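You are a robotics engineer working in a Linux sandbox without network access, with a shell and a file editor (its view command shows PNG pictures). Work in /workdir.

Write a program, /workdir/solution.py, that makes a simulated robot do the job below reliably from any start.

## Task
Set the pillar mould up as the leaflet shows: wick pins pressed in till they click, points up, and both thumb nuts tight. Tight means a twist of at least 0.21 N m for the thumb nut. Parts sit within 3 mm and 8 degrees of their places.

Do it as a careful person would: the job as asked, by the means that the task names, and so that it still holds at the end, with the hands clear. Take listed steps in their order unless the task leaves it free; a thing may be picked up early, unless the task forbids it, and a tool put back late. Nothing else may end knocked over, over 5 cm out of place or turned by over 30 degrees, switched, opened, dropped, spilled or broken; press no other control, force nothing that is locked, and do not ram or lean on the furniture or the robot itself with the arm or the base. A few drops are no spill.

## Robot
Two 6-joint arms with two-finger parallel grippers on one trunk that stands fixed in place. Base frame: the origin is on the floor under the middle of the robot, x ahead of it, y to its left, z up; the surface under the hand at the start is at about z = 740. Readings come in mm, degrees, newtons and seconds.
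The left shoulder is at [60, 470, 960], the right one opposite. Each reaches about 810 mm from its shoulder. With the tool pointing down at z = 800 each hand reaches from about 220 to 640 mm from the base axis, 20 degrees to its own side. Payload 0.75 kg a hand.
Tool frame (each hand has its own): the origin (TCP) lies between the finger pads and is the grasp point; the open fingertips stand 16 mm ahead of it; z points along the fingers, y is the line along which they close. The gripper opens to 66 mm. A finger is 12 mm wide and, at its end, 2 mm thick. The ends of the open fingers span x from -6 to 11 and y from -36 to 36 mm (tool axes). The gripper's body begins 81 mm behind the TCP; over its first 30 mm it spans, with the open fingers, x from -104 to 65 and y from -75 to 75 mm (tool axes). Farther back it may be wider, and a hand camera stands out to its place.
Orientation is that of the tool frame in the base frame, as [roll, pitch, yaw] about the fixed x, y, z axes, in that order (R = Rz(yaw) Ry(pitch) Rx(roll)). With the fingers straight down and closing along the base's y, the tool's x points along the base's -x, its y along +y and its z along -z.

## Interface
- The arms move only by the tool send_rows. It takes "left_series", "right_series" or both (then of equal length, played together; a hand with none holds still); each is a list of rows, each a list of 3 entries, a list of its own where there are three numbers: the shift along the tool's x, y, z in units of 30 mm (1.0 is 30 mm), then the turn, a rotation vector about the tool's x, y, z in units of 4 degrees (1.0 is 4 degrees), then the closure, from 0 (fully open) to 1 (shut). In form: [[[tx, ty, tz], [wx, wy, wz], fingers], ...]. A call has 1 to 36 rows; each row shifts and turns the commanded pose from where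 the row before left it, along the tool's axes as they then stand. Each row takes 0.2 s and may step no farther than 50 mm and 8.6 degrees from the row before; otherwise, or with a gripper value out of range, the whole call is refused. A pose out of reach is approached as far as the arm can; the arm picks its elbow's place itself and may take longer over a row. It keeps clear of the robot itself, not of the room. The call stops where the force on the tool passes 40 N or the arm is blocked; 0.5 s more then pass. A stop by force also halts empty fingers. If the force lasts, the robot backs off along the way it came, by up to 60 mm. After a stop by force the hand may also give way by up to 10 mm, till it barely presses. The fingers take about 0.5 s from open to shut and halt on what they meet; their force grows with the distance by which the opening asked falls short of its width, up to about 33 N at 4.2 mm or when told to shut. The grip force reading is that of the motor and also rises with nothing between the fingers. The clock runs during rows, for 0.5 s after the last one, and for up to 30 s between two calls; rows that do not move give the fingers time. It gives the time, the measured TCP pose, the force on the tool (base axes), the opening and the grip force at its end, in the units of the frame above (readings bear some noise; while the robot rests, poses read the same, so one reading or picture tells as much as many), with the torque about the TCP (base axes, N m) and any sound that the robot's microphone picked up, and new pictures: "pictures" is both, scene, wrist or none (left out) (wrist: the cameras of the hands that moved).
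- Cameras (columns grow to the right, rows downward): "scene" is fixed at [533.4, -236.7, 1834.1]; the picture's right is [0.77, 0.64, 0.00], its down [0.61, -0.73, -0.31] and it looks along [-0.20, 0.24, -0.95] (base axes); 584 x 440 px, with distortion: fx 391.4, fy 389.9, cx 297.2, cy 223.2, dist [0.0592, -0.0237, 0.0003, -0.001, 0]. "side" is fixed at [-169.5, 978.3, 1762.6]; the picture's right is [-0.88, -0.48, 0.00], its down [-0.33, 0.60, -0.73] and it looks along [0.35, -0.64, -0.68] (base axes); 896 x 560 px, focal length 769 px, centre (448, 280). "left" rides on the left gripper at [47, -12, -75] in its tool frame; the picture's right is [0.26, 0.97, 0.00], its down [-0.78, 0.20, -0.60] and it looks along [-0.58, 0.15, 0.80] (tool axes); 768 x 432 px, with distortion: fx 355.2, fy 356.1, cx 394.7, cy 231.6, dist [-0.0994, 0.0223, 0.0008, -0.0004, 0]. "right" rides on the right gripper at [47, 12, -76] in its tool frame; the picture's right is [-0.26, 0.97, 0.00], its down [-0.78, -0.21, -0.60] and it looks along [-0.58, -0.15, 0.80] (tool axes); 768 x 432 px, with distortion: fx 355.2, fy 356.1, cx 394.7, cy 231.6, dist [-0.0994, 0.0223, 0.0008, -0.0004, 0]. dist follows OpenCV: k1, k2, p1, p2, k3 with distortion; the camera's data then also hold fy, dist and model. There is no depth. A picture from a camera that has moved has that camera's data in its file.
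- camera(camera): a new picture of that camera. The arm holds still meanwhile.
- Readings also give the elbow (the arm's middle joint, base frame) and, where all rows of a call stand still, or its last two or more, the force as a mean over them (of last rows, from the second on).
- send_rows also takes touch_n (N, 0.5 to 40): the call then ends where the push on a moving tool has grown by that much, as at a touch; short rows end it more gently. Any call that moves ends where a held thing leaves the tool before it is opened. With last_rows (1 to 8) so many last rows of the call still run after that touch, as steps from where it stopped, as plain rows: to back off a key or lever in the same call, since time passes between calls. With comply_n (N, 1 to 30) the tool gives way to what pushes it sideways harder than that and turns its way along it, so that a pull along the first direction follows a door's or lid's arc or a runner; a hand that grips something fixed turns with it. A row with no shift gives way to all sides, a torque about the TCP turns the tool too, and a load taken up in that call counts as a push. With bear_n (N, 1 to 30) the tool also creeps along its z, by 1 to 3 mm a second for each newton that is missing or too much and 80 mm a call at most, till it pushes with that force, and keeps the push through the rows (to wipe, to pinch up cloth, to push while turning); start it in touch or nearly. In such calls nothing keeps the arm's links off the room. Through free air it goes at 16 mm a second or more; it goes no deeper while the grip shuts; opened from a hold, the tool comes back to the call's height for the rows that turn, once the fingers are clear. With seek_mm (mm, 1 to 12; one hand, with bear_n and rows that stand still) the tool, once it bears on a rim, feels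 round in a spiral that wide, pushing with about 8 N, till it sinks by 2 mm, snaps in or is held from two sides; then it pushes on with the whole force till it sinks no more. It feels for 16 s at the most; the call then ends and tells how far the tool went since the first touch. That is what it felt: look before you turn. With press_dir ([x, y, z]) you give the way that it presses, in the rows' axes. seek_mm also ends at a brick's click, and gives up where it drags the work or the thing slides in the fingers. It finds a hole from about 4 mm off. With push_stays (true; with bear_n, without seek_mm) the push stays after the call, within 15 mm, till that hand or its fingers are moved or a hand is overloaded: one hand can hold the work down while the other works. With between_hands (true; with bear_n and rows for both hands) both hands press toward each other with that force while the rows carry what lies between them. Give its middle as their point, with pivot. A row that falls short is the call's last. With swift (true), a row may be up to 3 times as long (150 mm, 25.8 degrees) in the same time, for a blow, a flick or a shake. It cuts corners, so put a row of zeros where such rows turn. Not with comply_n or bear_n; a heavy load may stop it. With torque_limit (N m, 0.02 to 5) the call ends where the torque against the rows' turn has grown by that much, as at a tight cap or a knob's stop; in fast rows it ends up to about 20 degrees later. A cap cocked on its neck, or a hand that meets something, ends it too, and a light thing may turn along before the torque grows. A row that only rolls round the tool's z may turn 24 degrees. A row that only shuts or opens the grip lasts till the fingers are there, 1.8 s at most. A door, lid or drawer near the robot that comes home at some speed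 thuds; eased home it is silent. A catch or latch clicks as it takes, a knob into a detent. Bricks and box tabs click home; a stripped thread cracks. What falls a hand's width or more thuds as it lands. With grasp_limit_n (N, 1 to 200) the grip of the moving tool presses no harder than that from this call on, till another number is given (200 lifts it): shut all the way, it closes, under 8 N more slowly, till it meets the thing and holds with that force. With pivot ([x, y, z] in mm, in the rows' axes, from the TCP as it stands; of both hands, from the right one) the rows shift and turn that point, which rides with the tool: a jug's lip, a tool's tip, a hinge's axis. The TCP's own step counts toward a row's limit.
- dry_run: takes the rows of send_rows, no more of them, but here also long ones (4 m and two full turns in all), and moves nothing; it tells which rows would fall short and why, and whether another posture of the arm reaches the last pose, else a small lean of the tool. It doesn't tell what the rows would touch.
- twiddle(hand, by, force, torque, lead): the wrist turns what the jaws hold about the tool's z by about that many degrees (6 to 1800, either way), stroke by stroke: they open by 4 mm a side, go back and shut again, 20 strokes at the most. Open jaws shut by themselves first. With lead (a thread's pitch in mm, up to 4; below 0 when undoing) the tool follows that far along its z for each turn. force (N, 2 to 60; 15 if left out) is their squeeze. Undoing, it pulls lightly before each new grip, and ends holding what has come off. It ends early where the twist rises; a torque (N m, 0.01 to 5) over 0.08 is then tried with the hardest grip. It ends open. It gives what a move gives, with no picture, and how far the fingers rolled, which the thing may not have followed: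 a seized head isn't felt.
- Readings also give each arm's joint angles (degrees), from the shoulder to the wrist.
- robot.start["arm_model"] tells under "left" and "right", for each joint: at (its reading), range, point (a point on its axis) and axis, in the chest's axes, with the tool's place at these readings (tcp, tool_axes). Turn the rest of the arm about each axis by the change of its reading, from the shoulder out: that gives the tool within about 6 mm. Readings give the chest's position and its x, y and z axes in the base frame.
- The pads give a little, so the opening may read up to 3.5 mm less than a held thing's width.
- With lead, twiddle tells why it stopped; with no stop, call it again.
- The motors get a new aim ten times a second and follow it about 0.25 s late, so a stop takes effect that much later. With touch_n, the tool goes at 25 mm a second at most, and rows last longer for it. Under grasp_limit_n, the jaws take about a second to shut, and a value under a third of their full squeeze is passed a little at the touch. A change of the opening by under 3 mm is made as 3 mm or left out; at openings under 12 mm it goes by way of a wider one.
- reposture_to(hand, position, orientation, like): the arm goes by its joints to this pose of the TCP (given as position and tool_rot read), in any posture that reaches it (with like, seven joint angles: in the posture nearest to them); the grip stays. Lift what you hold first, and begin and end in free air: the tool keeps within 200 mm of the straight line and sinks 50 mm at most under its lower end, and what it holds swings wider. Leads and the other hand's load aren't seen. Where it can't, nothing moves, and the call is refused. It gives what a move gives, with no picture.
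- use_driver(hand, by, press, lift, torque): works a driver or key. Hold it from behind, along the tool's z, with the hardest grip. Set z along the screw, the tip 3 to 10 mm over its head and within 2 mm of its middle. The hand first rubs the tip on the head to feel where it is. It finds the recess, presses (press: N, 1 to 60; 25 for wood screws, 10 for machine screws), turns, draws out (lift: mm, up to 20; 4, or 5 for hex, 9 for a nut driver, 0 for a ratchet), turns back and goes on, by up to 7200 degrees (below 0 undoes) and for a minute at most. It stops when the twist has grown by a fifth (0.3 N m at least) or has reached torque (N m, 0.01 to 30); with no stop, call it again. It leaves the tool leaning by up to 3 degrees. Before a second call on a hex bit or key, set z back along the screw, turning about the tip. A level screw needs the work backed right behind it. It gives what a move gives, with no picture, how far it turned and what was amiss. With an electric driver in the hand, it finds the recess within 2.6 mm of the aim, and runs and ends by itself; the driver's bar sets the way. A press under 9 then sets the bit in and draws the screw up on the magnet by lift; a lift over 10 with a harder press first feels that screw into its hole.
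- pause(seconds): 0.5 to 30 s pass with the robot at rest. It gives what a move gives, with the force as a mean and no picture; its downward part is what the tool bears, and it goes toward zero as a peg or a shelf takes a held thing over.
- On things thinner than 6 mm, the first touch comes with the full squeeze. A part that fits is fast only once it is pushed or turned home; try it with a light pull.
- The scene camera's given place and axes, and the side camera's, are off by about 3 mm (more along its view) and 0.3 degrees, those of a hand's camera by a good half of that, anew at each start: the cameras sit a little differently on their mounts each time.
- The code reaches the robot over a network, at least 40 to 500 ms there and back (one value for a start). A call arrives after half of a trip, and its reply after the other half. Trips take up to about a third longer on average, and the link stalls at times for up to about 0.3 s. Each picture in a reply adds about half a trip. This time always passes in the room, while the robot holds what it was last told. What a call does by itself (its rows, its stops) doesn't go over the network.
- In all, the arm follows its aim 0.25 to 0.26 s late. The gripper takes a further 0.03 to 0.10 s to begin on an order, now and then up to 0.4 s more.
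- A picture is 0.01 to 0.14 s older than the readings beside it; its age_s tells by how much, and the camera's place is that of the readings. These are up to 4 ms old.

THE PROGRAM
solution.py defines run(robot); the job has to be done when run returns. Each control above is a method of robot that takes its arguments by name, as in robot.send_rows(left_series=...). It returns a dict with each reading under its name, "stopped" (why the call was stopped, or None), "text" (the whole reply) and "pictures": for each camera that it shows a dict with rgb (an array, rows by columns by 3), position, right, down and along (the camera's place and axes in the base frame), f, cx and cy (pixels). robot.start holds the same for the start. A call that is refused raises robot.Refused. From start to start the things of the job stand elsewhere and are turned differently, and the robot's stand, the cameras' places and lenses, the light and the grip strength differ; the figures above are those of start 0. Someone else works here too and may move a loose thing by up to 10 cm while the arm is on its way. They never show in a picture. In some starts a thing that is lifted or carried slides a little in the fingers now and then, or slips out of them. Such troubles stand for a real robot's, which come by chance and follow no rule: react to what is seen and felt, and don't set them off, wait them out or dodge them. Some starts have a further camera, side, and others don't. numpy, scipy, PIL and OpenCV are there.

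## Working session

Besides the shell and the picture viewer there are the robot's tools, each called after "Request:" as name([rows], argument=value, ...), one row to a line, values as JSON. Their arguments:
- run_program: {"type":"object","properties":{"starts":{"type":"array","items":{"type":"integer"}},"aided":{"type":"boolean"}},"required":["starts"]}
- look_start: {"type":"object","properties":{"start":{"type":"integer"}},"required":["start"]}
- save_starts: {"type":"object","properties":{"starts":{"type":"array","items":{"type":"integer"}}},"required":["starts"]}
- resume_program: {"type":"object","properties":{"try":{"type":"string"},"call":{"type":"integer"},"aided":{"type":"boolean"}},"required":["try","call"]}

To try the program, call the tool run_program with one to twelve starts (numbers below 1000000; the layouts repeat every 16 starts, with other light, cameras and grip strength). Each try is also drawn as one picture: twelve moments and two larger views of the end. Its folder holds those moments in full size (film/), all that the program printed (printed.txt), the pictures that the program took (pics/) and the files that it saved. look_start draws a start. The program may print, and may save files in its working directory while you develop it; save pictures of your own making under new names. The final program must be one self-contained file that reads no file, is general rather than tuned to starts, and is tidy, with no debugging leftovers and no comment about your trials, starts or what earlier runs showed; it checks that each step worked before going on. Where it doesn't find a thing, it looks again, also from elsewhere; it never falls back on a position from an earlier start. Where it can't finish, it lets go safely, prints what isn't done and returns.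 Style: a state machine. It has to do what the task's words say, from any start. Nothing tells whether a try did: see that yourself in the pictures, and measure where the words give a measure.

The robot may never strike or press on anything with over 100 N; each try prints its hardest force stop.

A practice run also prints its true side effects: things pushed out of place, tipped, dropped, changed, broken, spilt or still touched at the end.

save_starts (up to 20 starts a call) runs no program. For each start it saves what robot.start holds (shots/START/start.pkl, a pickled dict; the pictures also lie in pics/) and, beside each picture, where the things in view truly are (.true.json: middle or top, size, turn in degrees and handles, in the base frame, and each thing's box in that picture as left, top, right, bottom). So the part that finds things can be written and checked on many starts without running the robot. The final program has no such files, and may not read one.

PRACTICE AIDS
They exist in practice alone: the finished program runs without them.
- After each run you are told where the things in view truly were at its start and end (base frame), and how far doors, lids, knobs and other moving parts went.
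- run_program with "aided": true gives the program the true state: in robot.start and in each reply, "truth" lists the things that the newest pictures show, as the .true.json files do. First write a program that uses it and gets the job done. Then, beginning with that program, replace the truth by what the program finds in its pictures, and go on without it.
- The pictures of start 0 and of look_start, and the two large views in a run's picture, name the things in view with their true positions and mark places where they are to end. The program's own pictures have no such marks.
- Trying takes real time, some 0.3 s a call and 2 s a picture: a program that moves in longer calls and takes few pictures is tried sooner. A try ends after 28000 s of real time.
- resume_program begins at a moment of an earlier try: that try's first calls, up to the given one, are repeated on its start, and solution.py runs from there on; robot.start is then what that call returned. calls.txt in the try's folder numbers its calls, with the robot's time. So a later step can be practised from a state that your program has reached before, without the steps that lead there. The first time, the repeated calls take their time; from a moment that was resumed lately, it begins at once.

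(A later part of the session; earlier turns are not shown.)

```bash
cd /workdir && cat src/00_head.py src/10_models.py src/20_vision.py
```

```text
"""Sets up the pillar mould: wick pins, tubes, bridge bar, washers and thumb nuts.

Lengths are in mm and angles in degrees. Poses are 4 x 4 matrices; a_b maps frame b into frame a.
"""
import enum
import itertools
import re

import cv2
import numpy as np
from numpy.linalg import inv
from scipy.optimize import least_squares
from scipy.spatial import ConvexHull
from scipy.spatial.transform import Rotation


# ---------------------------------------------------------------- geometry

X_AXIS, Y_AXIS, Z_AXIS = np.eye(3)


def rot(vector):
    return Rotation.from_rotvec(np.asarray(vector, float), degrees=True).as_matrix()


def rotvec(matrix):
    return Rotation.from_matrix(matrix).as_rotvec(degrees=True)


def rot_y(angle):
    c, s = np.cos(np.radians(angle)), np.sin(np.radians(angle))
    return np.array([[c, 0, s], [0, 1, 0], [-s, 0, c]])


def rot_z(angle):
    c, s = np.cos(np.radians(angle)), np.sin(np.radians(angle))
    return np.array([[c, -s, 0], [s, c, 0], [0, 0, 1]])


def pose(position=(0, 0, 0), rotation=None):
    out = np.eye(4)
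    out[:3, 3] = position
    if rotation is not None:
        out[:3, :3] = rotation
    return out


def apply(a_b, points):
    return np.asarray(points, float) @ a_b[:3, :3].T + a_b[:3, 3]


def unit(vector):
    vector = np.asarray(vector, float)
    return vector / (np.linalg.norm(vector, axis=-1, keepdims=True) + 1e-12)


def norm(vector):
    return float(np.linalg.norm(vector))


def wrap(angle, period=360.0):
    return (angle + period / 2) % period - period / 2


def bearing(vector):
    return float(np.degrees(np.arctan2(vector[1], vector[0])))


def heading(angle):
    return np.array([np.cos(np.radians(angle)), np.sin(np.radians(angle)), 0.0])


def yaw_of(a_b):
    return bearing(a_b[:3, 0])


def twist_of(a_b):
    return np.r_[a_b[:3, 3], rotvec(a_b[:3, :3])]


def from_twist(twist):
    return pose(twist[:3], rot(twist[3:]))


def raised(a_b, height):
    return pose((0, 0, height)) @ a_b


def at_height(a_b, height):
    return raised(a_b, height - a_b[2, 3])


def levelled(a_b):
    return pose(a_b[:3, 3], rot_z(yaw_of(a_b)))


def lean_of(a_b):
    return float(np.degrees(np.arccos(np.clip(a_b[2, 2], -1, 1))))


def ring(radius, z, sides=32, phase=0.0, x=0.0, y=0.0):
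    angles = np.radians(phase + np.arange(sides) * 360.0 / sides)
    return np.c_[x + radius * np.cos(angles), y + radius * np.sin(angles), np.full(sides, float(z))]


def prism(levels, **how):
    """Corners of a solid with the given (radius, height) levels."""
    return np.vstack([ring(radius, z, **how) for radius, z in levels])


def box(xs, ys, zs):
    return np.array(list(itertools.product(xs, ys, zs)), float)


class Shape:
    """A convex solid or a flat convex face.

    tint weighs the colours that are stronger inside it; its outline counts between the given heights.
    """

    def __init__(self, corners, tint=None, heights=(-np.inf, np.inf)):
        self.corners, self.heights = np.asarray(corners, float), heights
        self.tint = None if tint is None else np.asarray(tint, np.float32)
        self.centre = self.corners.mean(0)
        self.flat = np.ptp(self.corners[:, 2]) < 1e-6
        if self.flat:
            index = np.arange(len(self.corners))
            self.edges = np.c_[index, np.roll(index, -1)]
            return
        hull = ConvexHull(self.corners)
        planes = hull.equations
        creases = [(np.delete(hull.simplices[face], k), face, other)
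                   for face, others in enumerate(hull.neighbors) for k, other in enumerate(others)
                   if face < other and planes[face, :3] @ planes[other, :3] < 1 - 1e-6]
        self.edges = np.array([crease[0] for crease in creases])
        self.sides = np.array([(planes[face], planes[other]) for _, face, other in creases])
        self.planes = np.unique(planes.round(5), axis=0)

    def moved(self, a_b):
        return Shape(apply(a_b, self.corners), self.tint, np.add(self.heights, a_b[2, 3]))

    def outline(self, eye, spacing):
        """Points of the outline as seen from eye, spacing radians apart, as (edges, fractions)."""
        edges = self.edges
        if not self.flat:
            front = self.sides @ np.r_[eye, 1] > 0
            edges = edges[front[:, 0] != front[:, 1]]
        spans = np.linalg.norm(unit(self.corners[edges[:, 0]] - eye) - unit(self.corners[edges[:, 1]] - eye), axis=1)
        ends = np.cumsum(spans)
        marks = np.arange(spacing / 2, ends[-1] if len(ends) else 0, spacing)
        index = np.searchsorted(ends, marks)
        return edges[index], 1 - (ends[index] - marks) / spans[index]

    def hides(self, eye, points, margin):
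        """Which points are seen through this solid, when it is grown by margin."""
        start = self.planes[:, :3] @ eye + self.planes[:, 3] - margin
        slope = (points - eye) @ self.planes[:, :3].T
        crossing = -start / np.where(np.abs(slope) < 1e-9, 1e-9, slope)
        enter = np.where(slope < 0, crossing, 0).max(1)
        leave = np.where(slope >= 0, crossing, 1).min(1)
        return np.maximum(enter, 0) < np.minimum(leave, 1)

    def bears(self, shape):
        """Whether a shape lies on this solid's surface, or just under it."""
        return self.distance(shape.centre) < 0.01 and self.distance(shape.corners).min() > -3.5

    def distance(self, points):
        """How far points are outside (a lower bound), or below zero inside."""
        return (points @ self.planes[:, :3].T + self.planes[:, 3]).max(-1)


# ---------------------------------------------------------------- the things and the gripper

TABLE = 740.0
DARK, WHITE = (-0.33, -0.33, -0.33), (0.1, 0.2, 0.7)
RED, BLUE, WOOD, YELLOW = (0.7, -0.35, -0.35), (-0.6, 0.0, 0.4), (0.8, 0.0, -1.0), (0.25, 0.25, -1.0)


def fingers(opening):
    """The two finger ends and their mounts, in the tool frame."""
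    end = np.vstack([box((-1.8, 8.1), (0, 1.9), [15.7]), box((-19.9, 17.8), (5, 26.2), [-35.3])])
    mount = np.vstack([box((-20, 18), (5, 27), [-35]), box((-26, 27), (6, 33), [-47]), box((-30, 33), (6.5, 33), [-62])])
    return [Shape((corners + (0, opening / 2, 0)) * (1, side, 1), DARK) for corners in (end, mount) for side in (-1, 1)]


PLATE_TOP, SEAT_TOP, SHOULDER, POST_TOP = 18.0, 30.0, 103.5, 139.0
SEAT_X = {"square": -72.0, "round": 0.0, "hexagonal": 72.0}
POST_X = (-122.0, 122.0)
SECTION = {"square": (4, 45.0), "round": (48, 0.0), "hexagonal": (6, 30.0)}
SEAT_RADIUS = {"square": 18.9, "round": 21.9, "hexagonal": 20.9}


def section(kind, levels, x=0.0):
    """A prism with a tube's cross-section; the levels give the distance from its axis to its walls."""
    sides, phase = SECTION[kind]
    return prism([(radius / np.cos(np.pi / sides), z) for radius, z in levels], sides=sides, phase=phase, x=x)


PLATE = Shape(box((-145, 145), (-44.9, 44.9), (0, 16.8)), DARK, (16.7, 20))
SEATS = {kind: Shape(section(kind, [(radius, 18.6), (radius, 27.2), (radius - 3, 30.4)], SEAT_X[kind]), RED)
         for kind, radius in SEAT_RADIUS.items()}
BORES = {kind: Shape(ring(2.2, 27.4, 24, x=x), (-0.7, 0, 0)) for kind, x in SEAT_X.items()}
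PILLARS = [Shape(prism([(8.9, PLATE_TOP), (8.9, SHOULDER)], x=x), None, (50, 200)) for x in POST_X]
STUDS = [Shape(prism([(4, SHOULDER), (4, 137.8), (3, POST_TOP)], x=x), None, (118, 200)) for x in POST_X]


GRIPPER = [Shape(box((-104, 65), (-75, 75), (-200, -81))), Shape(box((-35, 70), (-68, 68), (-81, -60)))]


class Model:
    """A kind of thing: the solids that it fills and the outlines that it is known by.

    It looks the same after a turn by period. Seen whole, at least the share plainness of its outline shows.
    """

    def __init__(self, name, solids, marks, period=360.0, plainness=0.75):
        self.name, self.solids, self.marks, self.period, self.plainness = name, solids, marks, period, plainness
        points = np.vstack([np.linspace(a, b, int(norm(b - a) / 6) + 2)
                            for solid in solids for a, b in solid.corners[solid.edges]])
        self.cloud = points[np.unique((points / 3).round(), axis=0, return_index=True)[1]]
        self.radius = np.linalg.norm(points, axis=1).max()
        self.height = points[:, 2].max()


class Part(Model):
    """A kind of part that goes onto the base.

    It is held at the height grip, across width, by a tool that leans by up to tilt, and comes free of its holder
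    at lift. At entry above its site it meets its guide, which forgives leeway. Before that it hovers, at least by
    headway higher, and so high that the hand's camera sees past it for the length shade.
    """

    def __init__(self, name, solids, faces, period, grip, width, tilt, lift, entry, leeway, headway=18.0, shade=0.0):
        super().__init__(name, solids, faces + solids[:1], period, 0.55)
        self.grip, self.width, self.tilt, self.lift = grip, width, tilt, lift
        self.entry, self.leeway, self.headway, self.shade = entry, leeway, headway, shade

    def hover(self, tilt):
        return self.entry + max(self.headway, self.shade / np.tan(np.radians(max(tilt, 0) + 18.5)))


BASE = Model("base", [PLATE, *SEATS.values(), *PILLARS, *STUDS], [*SEATS.values(), *BORES.values(), PLATE, *PILLARS, *STUDS])
TUBES = {kind: Part(kind + " tube", [Shape(section(kind, [(radius + 2.5, 0), (radius + 2.5, 85)]))],
                    [Shape(section(kind, [(radius + 0.45, 85)]), DARK)], period=max(360 / SECTION[kind][0], 15),
                    grip=78, width=2 * radius + 5, tilt=0, lift=20, entry=12, leeway=3, headway=111)
         for kind, radius in SEAT_RADIUS.items()}
PIN = Part("wick pin", [Shape(prism([(2, 0), (2, 104), (0.6, 110)], sides=16))], [],
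           period=15, grip=64, width=4, tilt=15, lift=38, entry=12, leeway=2, shade=35)
PIN_ENDS = [Shape(PIN.solids[0].corners, None, heights) for heights in ((-1, 40), (76, 111))]
BAR = Part("bridge bar", [Shape(box((-138, 138), (-11, 11), (0, 10)), None, (0, 0))],
           [Shape([(-138, -11, 10), (138, -11, 10), (138, 11, 10), (-138, 11, 10)], BLUE)]
           + [Shape(ring(2.75, 10, x=x)) for x in SEAT_X.values()] + [Shape(ring(4.6, 10, x=x)) for x in POST_X],
           period=180, grip=12, width=22, tilt=25, lift=25, entry=35.5, leeway=1.3, headway=24)
WASHER = Part("washer", [Shape(prism([(11.1, 0), (11.1, 4)]))], [Shape(ring(4.45, 4))],
              period=15, grip=14, width=22, tilt=40, lift=20, entry=25.5, leeway=1.3, shade=15)
NUT = Part("thumb nut", [Shape(prism([(14.65, 5), (14.65, 16)]), YELLOW), Shape(prism([(8, 0), (8, 5)], sides=12))],
           [Shape(ring(4.2, 16))], period=15, grip=16, width=29, tilt=40, lift=22, entry=14.5, leeway=1.1, shade=19)
NUT_START, NUT_HOME = 124.5, 117.5
PIN_X = (-50.0, 0.0, 50.0)
BRICK = Shape(box((-79.8, 79.8), (-24.7, 24.7), (0, 34)), WOOD)
BLOCK = Model("pin block", [BRICK], [BRICK] + [Shape(ring(4, 34, x=x), DARK) for x in PIN_X], 180)
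PLANK = Shape(box((-110, 110), (-75, 75), (0, 12)), WOOD)
PEG_X = {WASHER: (-81.0, -27.0), NUT: (27.0, 81.0)}
BOARD = Model("parts board", [PLANK] + [Shape(box((x - 8, x + 8), (15, 72), (12, 26))) for x in (-95, 95)]
              + [Shape(prism([(6, 12), (6, 22)], sides=8, x=x, y=-40)) for xs in PEG_X.values() for x in xs], [PLANK])
PAGE = Shape(np.vstack([box((-210, 210), (-99, -98), [6]), box((-210, 210), (47, 48), [265])]), WHITE)
LEAFLET = Model("leaflet", [Shape(np.vstack([box((-210, 210), (-100, 97), [0]), PAGE.corners]))], [PAGE])
STOCK = {BLOCK: [(PIN, (x, 0, 8)) for x in PIN_X],
         BOARD: [(BAR, (0, 45, 26))] + [(part, (x, -40, 22)) for part, xs in PEG_X.items() for x in xs]}


# ---------------------------------------------------------------- pictures and outline fitting

class View:
    """A picture with its lens, its camera's place and, as sets of corners, the parts of the robot that may be in it."""

    def __init__(self, picture, robot_parts=()):
        self.robot_parts = list(robot_parts)
        self.rgb = np.asarray(picture["rgb"], np.float32)
        self.size = np.array(self.rgb.shape[1::-1])
        self.focal = np.array([picture["f"], picture.get("fy", picture["f"])], float)
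        self.middle = np.array([picture["cx"], picture["cy"]], float) - 0.5
        self.dist = np.array(picture.get("dist", np.zeros(5)), float)
        left, _, right = np.linalg.svd(np.array([picture["right"], picture["down"], picture["along"]], float).T)
        self.place = pose(picture["position"], left @ right)
        self.blurred = {}

    def project(self, points):
        x, y = np.moveaxis(points[..., :2] / np.maximum(points[..., 2:], 1e-3), -1, 0)
        k1, k2, p1, p2, k3 = self.dist
        r2 = np.minimum(x * x + y * y, 2.5)
        gain = 1 + r2 * (k1 + r2 * (k2 + r2 * k3))
        x, y = np.clip(x, -5, 5), np.clip(y, -5, 5)
        return np.stack([x * gain + 2 * p1 * x * y + p2 * (r2 + 2 * x * x),
                         y * gain + p1 * (r2 + 2 * y * y) + 2 * p2 * x * y], -1) * self.focal + self.middle

    def rays(self, pixels):
        matrix = np.array([[self.focal[0], 0, self.middle[0]], [0, self.focal[1], self.middle[1]], [0, 0, 1]])
        flat = cv2.undistortPointsIter(np.asarray(pixels, float).reshape(-1, 1, 2), matrix, self.dist, None, None,
                                       (cv2.TERM_CRITERIA_COUNT, 20, 0)).reshape(-1, 2)
        return np.c_[flat, np.ones(len(flat))]

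    def shows(self, pixels, border=3):
        return np.all((pixels > border) & (pixels < self.size - 1 - border), -1)

    def colours(self, pixels, blur=0.0):
        if blur not in self.blurred:
            self.blurred[blur] = cv2.GaussianBlur(self.rgb, (0, 0), blur) if blur else self.rgb
        count = pixels.size // 2
        grid = np.resize(pixels.astype(np.float32), (count // 256 + 1, 256, 2))
        values = cv2.remap(self.blurred[blur], grid, None, cv2.INTER_LINEAR, borderMode=cv2.BORDER_REPLICATE)
        return values.reshape(-1, 3)[:count].reshape(pixels.shape[:-1] + (3,))


class Outline:
    """The visible outline of some shapes: points in the thing's frame, their pixels and outward normals.

    covers lists (cam_frame, shape) for every solid that may stand in front, with no pose for the thing's own.
    """

    def __init__(self, view, cam_thing, shapes, covers, spacing=4.0, margin=1.2):
        eye = inv(cam_thing)[:3, 3]
        parts = []
        for number, shape in enumerate(shapes):
            edges, share = shape.outline(eye, spacing / view.focal[0])
            first, second = shape.corners[edges[:, 0]], shape.corners[edges[:, 1]]
            near, far = np.linalg.norm(first - eye, axis=1), np.linalg.norm(second - eye, axis=1)
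            share = share * near / (share * near + (1 - share) * far)
            tint = np.zeros(3) if shape.tint is None else shape.tint
            part = np.c_[first + (second - first) * share[:, None], unit(second - first),
                         np.tile(np.r_[shape.centre, tint, number], (len(share), 1)), edges, share]
            parts.append(part[(part[:, 2] > shape.heights[0]) & (part[:, 2] < shape.heights[1])])
        table = np.vstack(parts)
        seen = apply(cam_thing, table[:, :3])
        keep = (seen[:, 2] > 15) & view.shows(view.project(seen))
        for cam_cover, cover in covers:
            own = [k for k, shape in enumerate(shapes) if cam_cover is None and cover.bears(shape)]
            ask = np.flatnonzero(keep & ~np.isin(table[:, 12], own))
            cover_cam = inv(cam_thing if cam_cover is None else cam_cover)
            keep[ask] = ~cover.hides(cover_cam[:3, 3], apply(cover_cam, seen[ask]), margin)
        self.table = table = table[keep]
        self.points, self.tints, self.owner = table[:, :3], table[:, 9:12].astype(np.float32), table[:, 12].astype(int)
        self.pixels = view.project(apply(cam_thing, self.points))
        along = unit(view.project(apply(cam_thing, self.points + 0.05 * table[:, 3:6])) - self.pixels)
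        inward = view.project(apply(cam_thing, self.points + 0.01 * (table[:, 6:9] - self.points))) - self.pixels
        normals = np.c_[along[:, 1], -along[:, 0]]
        self.normals = normals * -np.sign((normals * inward).sum(1, keepdims=True))

    def contrast(self, change):
        """How well colour changes (inside minus outside, one row for each point) suit the shapes."""
        plain = ~self.tints.any(1)[:, None]
        return np.where(plain, np.sqrt((change * change).sum(-1) / 3), np.einsum("nkc,nc->nk", change, self.tints))

    def edges(self, view, reach):
        """Offset along each normal to the best edge, and that edge's strength (0 where there is none)."""
        step, gap = (0.5, 4) if reach <= 6 else (1.0, 3)
        offsets = np.arange(-reach - gap * step / 2, reach + gap * step / 2 + 0.01, step)
        along = self.normals[:, ::-1] * (1, -1)
        grid = self.pixels[:, None] + offsets[None, :, None] * self.normals[:, None]
        profile = sum(view.colours(grid + k * along[:, None], 0.6) for k in (-1.2, 0, 1.2)) / 3
        strength = self.contrast(profile[:, :-gap] - profile[:, gap:])
        offsets = (offsets[:-gap] + offsets[gap:])[1:-1] / 2
        before, here, after = strength[:, :-2], strength[:, 1:-1], strength[:, 2:]
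        peaks = np.where((here > before) & (here >= after) & (here > 0), here, 0)
        best = (np.sqrt(peaks) * np.exp(-0.5 * (offsets / reach) ** 2)).argmax(1)
        rows = np.arange(len(best))
        before, here, after = before[rows, best], here[rows, best], after[rows, best]
        shift = np.clip(0.5 * (after - before) / np.maximum(2 * here - before - after, 1e-6), -0.5, 0.5)
        return offsets[best] + step * shift, peaks[rows, best]


class Fit:
    """A fitted pose, with the share and number of outline points that lie on an edge of the picture."""

    def __init__(self, cam_thing, hits=(), owner=(), spread=None):
        self.pose = cam_thing
        self.hits, self.owner = np.asarray(hits, bool), np.asarray(owner, int)
        self.count = int(self.hits.sum())
        self.share = self.count / max(len(self.hits), 1)
        self.spread = np.eye(6) * 1e4 if spread is None else spread

    def good(self, share=0.6, count=25):
        return self.share >= share and self.count >= count

    def only(self, numbers):
        mine = np.isin(self.owner, numbers)
        return Fit(self.pose, self.hits[mine], self.owner[mine], self.spread)


def sweep(view, cam_thing, shapes, covers, radius, turns=(0,), pixels=3.0, frame=np.eye(4)):
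    """Best pose on a grid of shifts in the x-y plane of a frame on the thing, and of turns about its z."""
    best, plane = (-np.inf, cam_thing), (cam_thing @ frame)[:3, :3]
    for turn in turns:
        start = cam_thing @ frame @ pose(rotation=rot_z(turn)) @ inv(frame)
        outline = Outline(view, start, shapes, covers, 4.0)
        if len(outline.points) > 160:
            outline = Outline(view, start, shapes, covers, len(outline.points) / 35)
        if len(outline.points) < 8:
            continue
        seen = apply(start, outline.points)
        step = pixels * np.median(seen[:, 2]) / view.focal[0]
        line = np.arange(-np.ceil(radius / step), np.ceil(radius / step) + 1) * step
        shifts = box(line, line, [0])
        shifts = shifts[np.linalg.norm(shifts, axis=1) <= radius + step / 2]
        grid = view.project((seen[:, None] + (shifts @ plane.T)[None]).astype(np.float32))
        across = 0.9 * pixels * outline.normals[:, None]
        blur = round(0.45 * pixels, 1)
        strength = outline.contrast(view.colours(grid - across, blur) - view.colours(grid + across, blur))
        score = (strength / (np.abs(strength) + 20) * view.shows(grid, 0)).sum(0) / (len(seen) + 8)
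        score *= 1 - 0.15 * (np.linalg.norm(shifts, axis=1) / radius) ** 2
        if score.max() > best[0]:
            best = (score.max(), pose(plane @ shifts[score.argmax()]) @ start)
    return best[1]


def fit_outline(view, start, shapes, covers, prior, slack, reaches=(12, 7, 4, 2.5), frame=np.eye(4), faint=5.0):
    """Fits the shapes' outline to the picture's edges, from start.

    slack tells how far the pose may differ from prior, along and about the axes of a frame on the thing.
    """
    carry = np.kron(np.eye(2), frame[:3, :3].T)
    carry[:3, 3:] = frame[:3, :3].T @ np.radians(np.cross(np.eye(3), frame[:3, 3])).T
    carry /= np.asarray(slack, float)[:, None]
    cam_thing, stiffness = start, carry.T @ carry
    for reach in reaches:
        outline = Outline(view, cam_thing, shapes, covers, 3.0 if reach < 5 else 5.0)
        if len(outline.points) < 6:
            return Fit(cam_thing)
        offsets, strength = outline.edges(view, reach)
        goal = (outline.pixels * outline.normals).sum(1) + offsets
        trust = np.clip(strength / (3 * faint), 0, 1) ** 2 * (strength > faint)
        for scale in (reach / 2, reach / 3, reach / 4, reach / 5):
            seen = apply(cam_thing, outline.points)
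            here = (view.project(seen) * outline.normals).sum(1)
            slopes = np.stack([(view.project(seen + 0.01 * axis) * outline.normals).sum(1) - here
                               for axis in cam_thing[:3, :3].T], 1) / 0.01
            slopes = np.c_[slopes, np.radians(np.cross(outline.points, slopes))]
            miss = goal - here
            weight = trust / (1 + (miss / (1.5 * scale)) ** 2) ** 2 / (2 * scale) ** 2
            normal = slopes.T @ (slopes * weight[:, None]) + stiffness
            change = np.linalg.solve(normal, slopes.T @ (weight * miss) + stiffness @ twist_of(inv(cam_thing) @ prior))
            cam_thing = cam_thing @ from_twist(change)
    hits = (np.abs(miss - slopes @ change) < 1.2) & (strength > faint)
    return Fit(cam_thing, hits, outline.owner, np.linalg.inv(normal))
```

```bash
cd /workdir && cat src/25_held.py src/30_arm.py src/40_room.py
```

```text
# ---------------------------------------------------------------- a part between the fingers

def fit_between_pads(view, prior, pads, marks, covers, swing, turns=range(-12, 13, 3)):
    """The best fit of a held part, which can only slide and swing in the x-y plane of pads."""
    starts = [prior] + [sweep(view, prior, marks, covers, *grid, pads) for grid in ((3, (0,), 2.0), (14, (0,), 3.0), (14, turns, 3.0))]
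    fits = [fit_outline(view, start, marks, covers, start, (1.5, 1.5, 0.3, 0.2, 0.2, swing), (6, 4, 2.5, 2.5), pads)
            for start in starts]
    return max(fits, key=lambda fit: fit.share - 0.03 * fits.index(fit))


def pin_end(view, cam_pin, cam_base):
    """Follows a held pin from the fingers on, as a stripe that differs from both its sides. Gives the ray to its end."""
    neck, foot = view.project(apply(cam_pin, [(0, 0, 28), (0, 0, 0)]))
    along, base_cam = unit(foot - neck), inv(cam_base)
    line = neck + np.arange(0, norm(foot - neck) + 50, 0.5)[:, None] * along
    on_seat = np.any([seat.hides(base_cam[:3, 3], apply(base_cam, 500 * view.rays(line)), 1.5) for seat in SEATS.values()], 0)
    across = (np.arange(-6, 7)[:, None] + (-10, 10, -2.5, 0, 2.5))[..., None] * along[::-1] * (1, -1)
    beside, on = np.split(view.colours(line[:, None, None] + across, 0.6), [2], 2)
    contrast = np.abs(on - np.clip(on, beside.min(2, keepdims=True), beside.max(2, keepdims=True))).sum(3).mean(2).max(1)
    level = np.clip(np.median(contrast[:30]) / 3, 15, 30)
    last = np.cumsum((np.minimum(contrast, 2.2 * level) - level) * ~on_seat).argmax()
    return view.rays(line[last])[0] if 6 < last < len(line) - 6 else None


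def fit_held_pin(view, prior, pads, ray):
    """A pin's upper end tells how far it has slid, and the ray to its lower end how far it has swung."""
    fit = fit_between_pads(view, prior, pads, PIN_ENDS[1:], [], 0.1)
    cam_pin, top = fit.pose, pose((0, 0, 100))
    if ray is None:
        return fit
    for marks, swing, reaches in ((PIN_ENDS[1:], 0.1, (6, 4, 2.5)), (PIN_ENDS, 0.4, (2.5, 2.5))):
        for _ in range(3):
            eye, beyond = apply(inv(cam_pin), [(0, 0, 0), ray])
            spot = eye + (beyond - eye) * eye[2] / (eye[2] - beyond[2])
            miss = (spot @ pads[:3, 0] - 2) * pads[:3, 0]
            cam_pin = cam_pin @ top @ pose(rotation=rot(np.degrees(np.cross(miss, Z_AXIS)) / 100)) @ inv(top)
        fit = fit_outline(view, cam_pin, marks, [], cam_pin, (1, 1, 0.3, 0.3, 0.3, swing), reaches, pads)
        cam_pin = fit.pose
    return fit


# ---------------------------------------------------------------- one arm

DOWN = np.diag([-1.0, 1.0, -1.0])
UPPER_ARM, FOREARM, HAND = np.array([59.55, 0.0, 300.0]), 300.0, 199.7
JOINT_RANGE = np.array([[-170, 170], [-95, 68], [36, 165], [-165, 165], [8, 122], [-168, 168]])
JOINT_PLAY = np.array([0.3, 2.1, 0.8, 0.3, 0.3, 0.35])
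JOINT_STIFFNESS = np.radians([130.0, 130.0, 231.0, 30.0, 70.0, 15.0])
FULL_OPENING, ARM_SPAN = 66.0, 578.0


class Trouble(Exception):
    """A step did not work."""


class Arm:
    """Drives one arm. Friction lets each joint rest anywhere in a band about its aim; the aims make up for that."""

    def __init__(self, robot, side):
        self.robot, self.side = robot, side
        self.mirror = 1 if side == "right" else -1
        self.shoulder = np.array([60.0, -470.0 * self.mirror, 960.0])
        self.offsets = np.zeros(6)
        self.sag, self.play = np.array([0, 0.5, 0, 0, 0, 0]), JOINT_PLAY.copy()
        self.closure, self.load, self.hold, self.clicked = 0.0, None, None, False
        self.read(robot.start)
        self.aim = self.joints.copy()
        self.mount = inv(self.tool) @ View(robot.start["pictures"][side]).place

    def links(self, joints):
        """The elbow, the wrist and the tool's pose."""
        turn = rot_z(self.mirror * joints[0]) @ rot_y(joints[1])
        elbow = self.shoulder + turn @ UPPER_ARM
        turn = turn @ rot_y(joints[2])
        wrist = elbow + FOREARM * turn[:, 2]
        turn = turn @ rot_z(self.mirror * joints[3]) @ rot_y(joints[4]) @ rot_z(self.mirror * joints[5])
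        return elbow, wrist, pose(wrist + HAND * turn[:, 2], turn)

    def forward(self, joints):
        return self.links(joints)[2]

    def inverse(self, tool):
        """Joint angles for a pose; the elbow comes out straight where the pose is too far."""
        wrist = tool[:3, 3] - HAND * tool[:3, 2] - self.shoulder
        upper, crank = norm(UPPER_ARM), np.arctan2(UPPER_ARM[0], UPPER_ARM[2])
        bend = np.arccos(np.clip((wrist @ wrist - upper ** 2 - FOREARM ** 2) / (2 * upper * FOREARM), -1, 1))
        lean = np.arctan2(norm(wrist[:2]), wrist[2]) - np.arctan2(FOREARM * np.sin(bend), upper + FOREARM * np.cos(bend))
        rest = (rot_z(bearing(wrist)) @ rot_y(np.degrees(lean + bend))).T @ tool[:3, :3]
        return np.array([self.mirror * bearing(wrist), np.degrees(lean - crank), np.degrees(bend + crank),
                         self.mirror * bearing(rest[:2, 2]), np.degrees(np.arccos(np.clip(rest[2, 2], -1, 1))),
                         self.mirror * bearing((-rest[2, 0], rest[2, 1]))])

    def solve(self, tool):
        return self.inverse(tool) - self.offsets

    def reaches(self, tool, margin=0.0):
        """Whether the joints get to a pose with so many degrees to spare, and the hand is then off the robot's body."""
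        joints = self.solve(tool)
        within = (joints > JOINT_RANGE[:, 0] + margin * np.array([1, 1, 2, 1, 1, 1])) & (joints < JOINT_RANGE[:, 1] - margin)
        return bool(within.all() and tool[0, 3] > 150 and norm((tool[:3, 3] - self.shoulder)[:2]) > 150)

    def jacobian(self, joints):
        """Shift (mm) and turn (degrees) of the tool for a degree of each joint."""
        here = self.forward(joints)
        moved = [self.forward(joints + 0.01 * step) for step in np.eye(6)]
        return np.array([np.r_[there[:3, 3] - here[:3, 3], rotvec(there[:3, :3] @ here[:3, :3].T)] for there in moved]).T / 0.01

    @property
    def tool(self):
        return self.forward(self.joints + self.offsets)

    @property
    def cargo(self):
        return self.load and (self.load.model, self.hold)

    def bulk(self):
        """The corners of the fingers, the gripper with its camera, and the links."""
        joints, cube = [self.shoulder - 100 * Z_AXIS, *self.links(self.joints)[:2]], box(*[(-50, 50)] * 3)
        return ([apply(self.tool, solid.corners) for solid in fingers(self.opening) + GRIPPER]
                + [apply(self.tool @ self.mount, cube)] + [np.vstack([a + cube, b + cube]) for a, b in zip(joints, joints[1:])])

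    def read(self, reply):
        turn = Rotation.from_euler("xyz", reply[self.side + "_tool_rot"], degrees=True).as_matrix()
        self.joints = self.inverse(pose(reply[self.side + "_position"], turn))
        self.opening = reply[self.side + "_gripper_width"]
        self.twist = -turn[:, 2] @ reply[self.side + "_wrist_torque"]

    def send_rows(self, rows, **options):
        """Tells whether all rows were run."""
        for first in range(0, len(rows), 36):
            reply = self.robot.send_rows(**{self.side + "_series": rows[first:first + 36]}, **options)
            self.read(reply)
            self.clicked |= bool(re.search("heard.*(snap|click)", reply["text"]))
            stopped = reply["stopped"] or "out of reach" in reply["text"]
            if stopped:
                self.aim = self.joints.copy()
            if self.load and not self.holds(self.load.model.width):
                raise Trouble("the %s slipped out" % self.load.model.name)
            if stopped:
                return False
        return True

    def holds(self, width):
        return -min(0.7 * width, 4.5) < self.opening - width < 2.5

    def send(self, aims):
        """Runs through joint aims, a row or more for each."""
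        rows, last = [], self.forward(self.aim)
        for aim in aims:
            goal = self.forward(aim)
            twist = twist_of(inv(last) @ goal)
            count = int(max(norm(twist[:3]) / 48, norm(twist[3:]) / 8.4)) + 1
            for step in range(count):
                shift = rot(-twist[3:] * step / count) @ twist[:3] / count
                rows.append([(shift / 30).tolist(), (twist[3:] / count / 4).tolist(), self.closure])
            last = goal
        self.aim = np.array(aims[-1])
        if not self.send_rows(rows):
            raise Trouble("the %s arm was stopped" % self.side)

    def roll(self, angle, step, **options):
        """Turns the last joint alone, clockwise as seen along the fingers."""
        count = int(abs(angle) / step) + 1
        self.aim[5] += self.mirror * angle
        return self.send_rows([[[0, 0, 0], [0, 0, turn / 4], self.closure] for turn in [float(angle) / count] * count + [0]], **options)

    def follow(self, path, learn=True):
        """Moves the joints along a path, taking up each joint's play before it has to turn."""
        start = last = self.joints
        lean = np.clip(2 * (self.aim + self.sag - self.joints) / self.play, -0.6, 0.6)
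        aims = []
        for joints in path:
            lean, before = np.where(np.abs(joints - last) > 0.01, np.sign(joints - last), lean), lean
            if not aims and (np.abs(lean - before) * self.play).max() > 1:
                aims.append(last - self.sag + 0.4 * lean * self.play)
            aims.append(joints - self.sag + 0.5 * lean * self.play)
            last = joints
        self.send(aims + aims[-1:])
        if learn:
            miss = (self.joints - last) * (np.abs(lean) == 1)
            if np.abs(last - start).max() > 4:
                self.sag += miss
            else:
                self.sag += 0.5 * miss
                self.play = np.clip(self.play - 0.2 * lean * miss, 0.6 * JOINT_PLAY, 1.7 * JOINT_PLAY)

    def nudge(self, goal, point=(0, 0, 0), slack=(0.3, 0.3, 1.0, 0.6, 0.6, 0.4)):
        """A small correction of the tool's point, by those joints that are worth the risk of moving them."""
        tool, slopes = self.tool, self.jacobian(self.joints + self.offsets)
        slopes[:3] += np.cross(np.radians(slopes[3:].T), tool[:3, :3] @ point).T
        slopes /= np.array(slack)[:, None]
        error = np.r_[apply(goal, point) - apply(tool, point), rotvec(goal[:3, :3] @ tool[:3, :3].T)] / slack
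        lean = self.aim + self.sag - self.joints
        options = []
        for used in itertools.product((0, 1), repeat=6):
            step = np.linalg.lstsq(slopes * used, error, rcond=None)[0] * used
            doubt = np.where(step * lean < 0, 0.05 + 0.06 * self.play, 0.04) * used
            options.append((norm(error - slopes @ step) ** 2 + norm(slopes * doubt) ** 2, step))
        self.follow([self.joints + min(options[1:], key=lambda option: option[0])[1]])

    def glide(self, goal, step=15.0, learn=True):
        """Moves the tool along a straight line."""
        start = self.tool
        twist = twist_of(inv(start) @ goal)
        count = int(max(norm(twist[:3]) / step, norm(twist[3:]) / 6)) + 1
        self.follow([self.solve(start @ from_twist(twist * (k + 1) / count)) for k in range(count)], learn)

    def settle(self, goal, point=(0, 0, 0), across=0.6, along=1.5, tries=8):
        """Nudges the tool's point to within so many mm of its goal, sideways and in height."""
        for _ in range(tries):
            miss = apply(goal, point) - apply(self.tool, point)
            if norm(miss[:2]) < across and abs(miss[2]) < along and norm(twist_of(inv(goal) @ self.tool)[3:]) < 1:
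                return True
            self.nudge(goal, point, (across / 2, across / 2, along / 2, 0.5, 0.5, 0.4))
        return False

    def swung(self, tool, point, height):
        """The pose that the tool gets when the shoulder alone brings its point to this height."""
        joints = self.inverse(tool)
        for _ in range(3):
            spot = apply(self.forward(joints), point)
            joints[1] += np.degrees((spot[2] - height) / norm((spot - self.shoulder)[:2]))
        return self.forward(joints)

    def line_up(self, goal, point, floor, across, turn):
        """Nudges the tool's point, above floor, till a swing of the shoulder alone takes it to goal."""
        for _ in range(10):
            above = self.swung(goal, point, max(apply(self.tool, point)[2], floor))
            lean, twist = np.split(np.abs(twist_of(inv(above) @ self.tool)[3:]), [2])
            if norm(apply(above, point) - apply(self.tool, point)) < across and norm(lean) < 0.8 and twist < turn:
                break
            self.nudge(above, point, (across / 2, across / 2, 1, 0.5, 0.5, turn / 2))

    def swing(self, point, *heights):
        """Lowers the tool's point by the shoulder alone, which adds no side play. Tells the height that it got to."""
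        self.follow([self.solve(self.swung(self.tool, point, height)) for height in heights], False)
        return apply(self.tool, point)[2]

    def touch_down(self, goal, height):
        """Lowers the tool from a height above goal till it rests on something. Tells whether that is about at goal."""
        origin, level = np.zeros(3), goal[2, 3]
        self.glide(self.swung(goal, origin, level + height), 6)
        self.line_up(goal, origin, level + height - 3, 0.8, 1.0)
        for aim in level + np.arange(height - 6, -15, -3):
            if self.swing(origin, aim) > aim + 5:
                break
        self.press(self.tool, 0.5)
        return abs(self.tool[2, 3] - level) < 11

    def press(self, goal, force):
        """Pushes down on what the tool rests on, and keeps the tool over goal."""
        joints = self.solve(at_height(goal, self.tool[2, 3]))
        slopes = self.jacobian(joints)
        torque = -force * np.degrees(slopes[2]) / 1000
        lean = np.clip(np.linalg.solve(slopes, [0, 0, -20, 0, 0, 0]), -1, 1) * (force > 0)
        aim = joints - self.sag + 0.5 * lean * self.play + torque / JOINT_STIFFNESS
        self.send([(self.aim + aim) / 2, aim, aim])

    def grip(self, opening):
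        self.closure, self.load = float(np.clip(1 - opening / FULL_OPENING, 0, 1)), None
        self.send([self.aim] * 2)

    def look(self):
        """A picture of the hand's camera, with the camera's corrected place."""
        view = View(self.robot.camera(camera=self.side)["pictures"][self.side], self.bulk()[:4])
        view.place = self.tool @ self.mount
        return view


# ---------------------------------------------------------------- the things on the table, and ways between them

class Thing:
    """A thing that stands on the table or rides on a carrier. It has no seat as long as its place is not known."""

    def __init__(self, model, seat=None, carrier=None):
        self.model = model
        self.put(seat, carrier)

    def put(self, seat, carrier=None):
        self.seat, self.carrier = seat, carrier
        self.foot = TABLE + (seat[2, 3] if carrier else 0)

    @property
    def known(self):
        return (self.carrier or self).seat is not None

    @property
    def place(self):
        return self.carrier.place @ self.seat if self.carrier else self.seat

    @place.setter
    def place(self, place):
        self.seat = inv(self.carrier.place) @ place if self.carrier else place

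    @property
    def position(self):
        return self.place[:3, 3]


def gap(a_b, solids_a, cloud_b, solids_b):
    """Distance between two groups of solids, with b's edges given as points."""
    cloud, corners = apply(a_b, cloud_b), apply(inv(a_b), np.vstack([solid.corners for solid in solids_a]))
    return min([solid.distance(cloud).min() for solid in solids_a] + [solid.distance(corners).min() for solid in solids_b])


def pointing(yaw, tilt=0.0):
    """Tool axes: the fingers point down, and by tilt towards the heading yaw, away from the camera's side."""
    return rot_z(yaw) @ rot_y(-tilt) @ DOWN


class Room:
    """What is known about the things, and moves of an arm that keep clear of them."""

    def __init__(self):
        self.inventory = [Thing(model) for model in (LEAFLET, BASE, BOARD, BLOCK, *TUBES.values())]
        self.leaflet, self.base, self.board, self.block = self.inventory[:4]
        self.inventory += [Thing(part, pose(at), holder) for holder in (self.board, self.block) for part, at in STOCK[holder.model]]
        self.bounds = None

    @property
    def things(self):
        return [thing for thing in self.inventory if thing.known]

    def of(self, *models):
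        return [thing for thing in self.things if thing.model in models]

    def spare(self, part):
        return [thing for thing in self.of(part) if thing.carrier is not self.base]

    def clearance(self, arm, tool, jaws, ignore=(), load=None):
        """Distance of the forearm, the gripper and a load (model, pose in the tool) from everything else."""
        elbow, wrist, _ = arm.links(arm.inverse(tool))
        forearm = np.linspace(elbow, wrist, 5)
        groups = [(tool, jaws + GRIPPER, 260.0)]
        if load:
            groups.append((tool @ load[1], load[0].solids, load[0].radius + 30))
        least = 100.0
        for place, solids, radius in groups:
            least = min(least, *(apply(place, solid.corners)[:, 2].min() - TABLE for solid in solids))
            for thing in self.things:
                if thing not in ignore and norm(thing.position - place[:3, 3]) < radius + thing.model.radius:
                    least = min(least, gap(inv(place) @ thing.place, solids, thing.model.cloud, thing.model.solids))
                    if thing.model is LEAFLET:
                        least = min(least, thing.model.solids[0].distance(apply(inv(thing.place), forearm)).min() - 45)
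        return least

    def routes(self, arm, goal):
        """Ever wider ways to goal, as lists of joint angles."""
        def above(tool, height, back):
            inward = unit((arm.shoulder - tool[:3, 3]) * (1, 1, 0))
            tool = pose(inward * back) @ raised(tool, max(height - tool[2, 3], 0))
            for _ in range(20):
                if arm.solve(tool)[2] < JOINT_RANGE[2, 0]:
                    tool = pose(inward * 8) @ tool
            return arm.solve(tool)

        low = min(arm.tool[2, 3], goal[2, 3])
        if norm(goal[:2, 3] - arm.tool[:2, 3]) < 30:
            yield [arm.joints, arm.solve(goal)]
        else:
            low = max(low, TABLE + POST_TOP + 15 + max(16, arm.load.model.grip if arm.load else 0))
        for back, height in itertools.product((0, 70, 140), np.arange(low, max(1100, low + 50), 40)):
            yield [arm.joints, above(arm.tool, height, back), above(goal, height, back), arm.solve(goal)]

    def travel(self, arm, goal, margin=18.0):
        jaws, ends = fingers(arm.opening), np.array([arm.tool[:3, 3], goal[:3, 3]])
        best, best_path = margin / 3, None
        for route in self.routes(arm, goal):
            path = np.vstack([np.linspace(a, b, int(np.abs((b - a) / (1.5, 1.5, 2, 3, 3, 3.5)).max()) + 2)[1:]
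                              for a, b in zip(route, route[1:])])
            least = margin
            for joints in path[np.argsort(np.arange(len(path)) % 5, kind="stable")]:
                tool = arm.forward(joints + arm.offsets)
                allowance = max(0.0, margin - 0.3 * np.linalg.norm(ends - tool[:3, 3], axis=1).min())
                least = min(least, self.clearance(arm, tool, jaws, [arm.load], arm.cargo) + allowance)
                if least <= best:
                    break
            if least > best:
                best, best_path = least, path
            if best >= margin:
                break
        if best_path is None:
            raise Trouble("no clear way for the %s arm" % arm.side)
        for _, leg in itertools.groupby(best_path[::-1][::2][::-1], lambda joints: norm(arm.forward(joints)[:3, 3] - ends[1]) < 55):
            arm.follow(list(leg))

    def riders(self, thing):
        """The parts on the base, which count as a part of it when it is looked for."""
        return [rider for rider in self.things if thing is self.base is rider.carrier]

    def marks(self, thing):
        plain = [rider for rider in self.riders(thing) if rider.model in (BAR, *TUBES.values())]
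        return thing.model.marks + [rider.model.marks[0].moved(rider.seat) for rider in plain]

    def covers(self, view, arm, target):
        """Every solid that may hide the target in this view, with its pose in the camera's frame."""
        cam_room, riders = inv(view.place), self.riders(target)
        found = [(inv(arm.mount), solid) for solid in fingers(arm.opening)]
        for thing in self.things:
            place = inv(arm.mount) @ arm.hold if thing is arm.load else cam_room @ thing.place
            found += [(None, solid.moved(thing.seat)) if thing in riders else (None if thing is target else place, solid)
                      for solid in thing.model.solids]
        return found

    def sight(self, view, arm, thing, radius=10.0, turns=(0,), pivot=np.eye(4), share=0.6):
        """Finds a standing thing near its known place, and notes where it is. Tells how well it fits, or 0."""
        if thing.model is PIN:
            return self.sight_pin(view, arm, thing)
        cam_room, known, marks, covers = inv(view.place), thing.place, self.marks(thing), self.covers(view, arm, thing)
        prior = cam_room @ at_height(levelled(known), thing.foot)
        start = sweep(view, prior, marks, covers, radius, turns, 2.0 if radius < 15 else 3.0, pivot)
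        fit = fit_outline(view, start, marks, covers, start, (6, 6, 1.5, 0.3, 0.3, 4), (7, 4, 2.5, 2.5))
        if not fit.good(share):
            return 0
        thing.place = view.place @ fit.pose
        return fit.share + fit.only([0]).share

    def refine(self, view, arm, thing, marks, slack):
        """Corrects a thing's place by a little, if enough of the marks shows."""
        start = inv(view.place) @ thing.place
        fit = fit_outline(view, start, marks, self.covers(view, arm, thing), start, slack, (5, 2.5, 2.5))
        if fit.good(0.6, 12):
            thing.place = view.place @ fit.pose

    def sight_pin(self, view, arm, pin):
        """Finds a pin that leans in its hole in the block."""
        covers, prior = self.covers(view, arm, pin), inv(view.place) @ pin.place
        mouth, fits = pose((0, 0, 26)), []
        for lean in [np.zeros(3), *ring(3, 0, 4)]:
            start = sweep(view, prior @ mouth @ pose(rotation=rot(lean)) @ inv(mouth), PIN.marks, covers, 4, pixels=2.0)
            fits.append(fit_outline(view, start, PIN.marks, covers, prior, (1.5, 1.5, 1, 2, 2, 0.01), (9, 6, 4, 2.5), mouth))
        fit = max(fits, key=lambda fit: fit.share + 0.05 * (fit is fits[0]))
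        if fit.good():
            pin.place = view.place @ fit.pose
        return fit.good()

    def identify(self, view, arm, things, place):
        """Notes which of the things, if any, stands at about this place."""
        results = []
        for thing in things:
            before, turns = thing.seat, range(-12, 13, 3) if thing.model.period >= 180 else np.arange(0, thing.model.period, 7.5)
            thing.put(place)
            results.append((self.sight(view, arm, thing, 24, turns, share=thing.model.plainness), thing.place, thing))
            thing.put(before)
        share, place, thing = max(results, key=lambda result: result[0])
        if share:
            thing.put(place)
```

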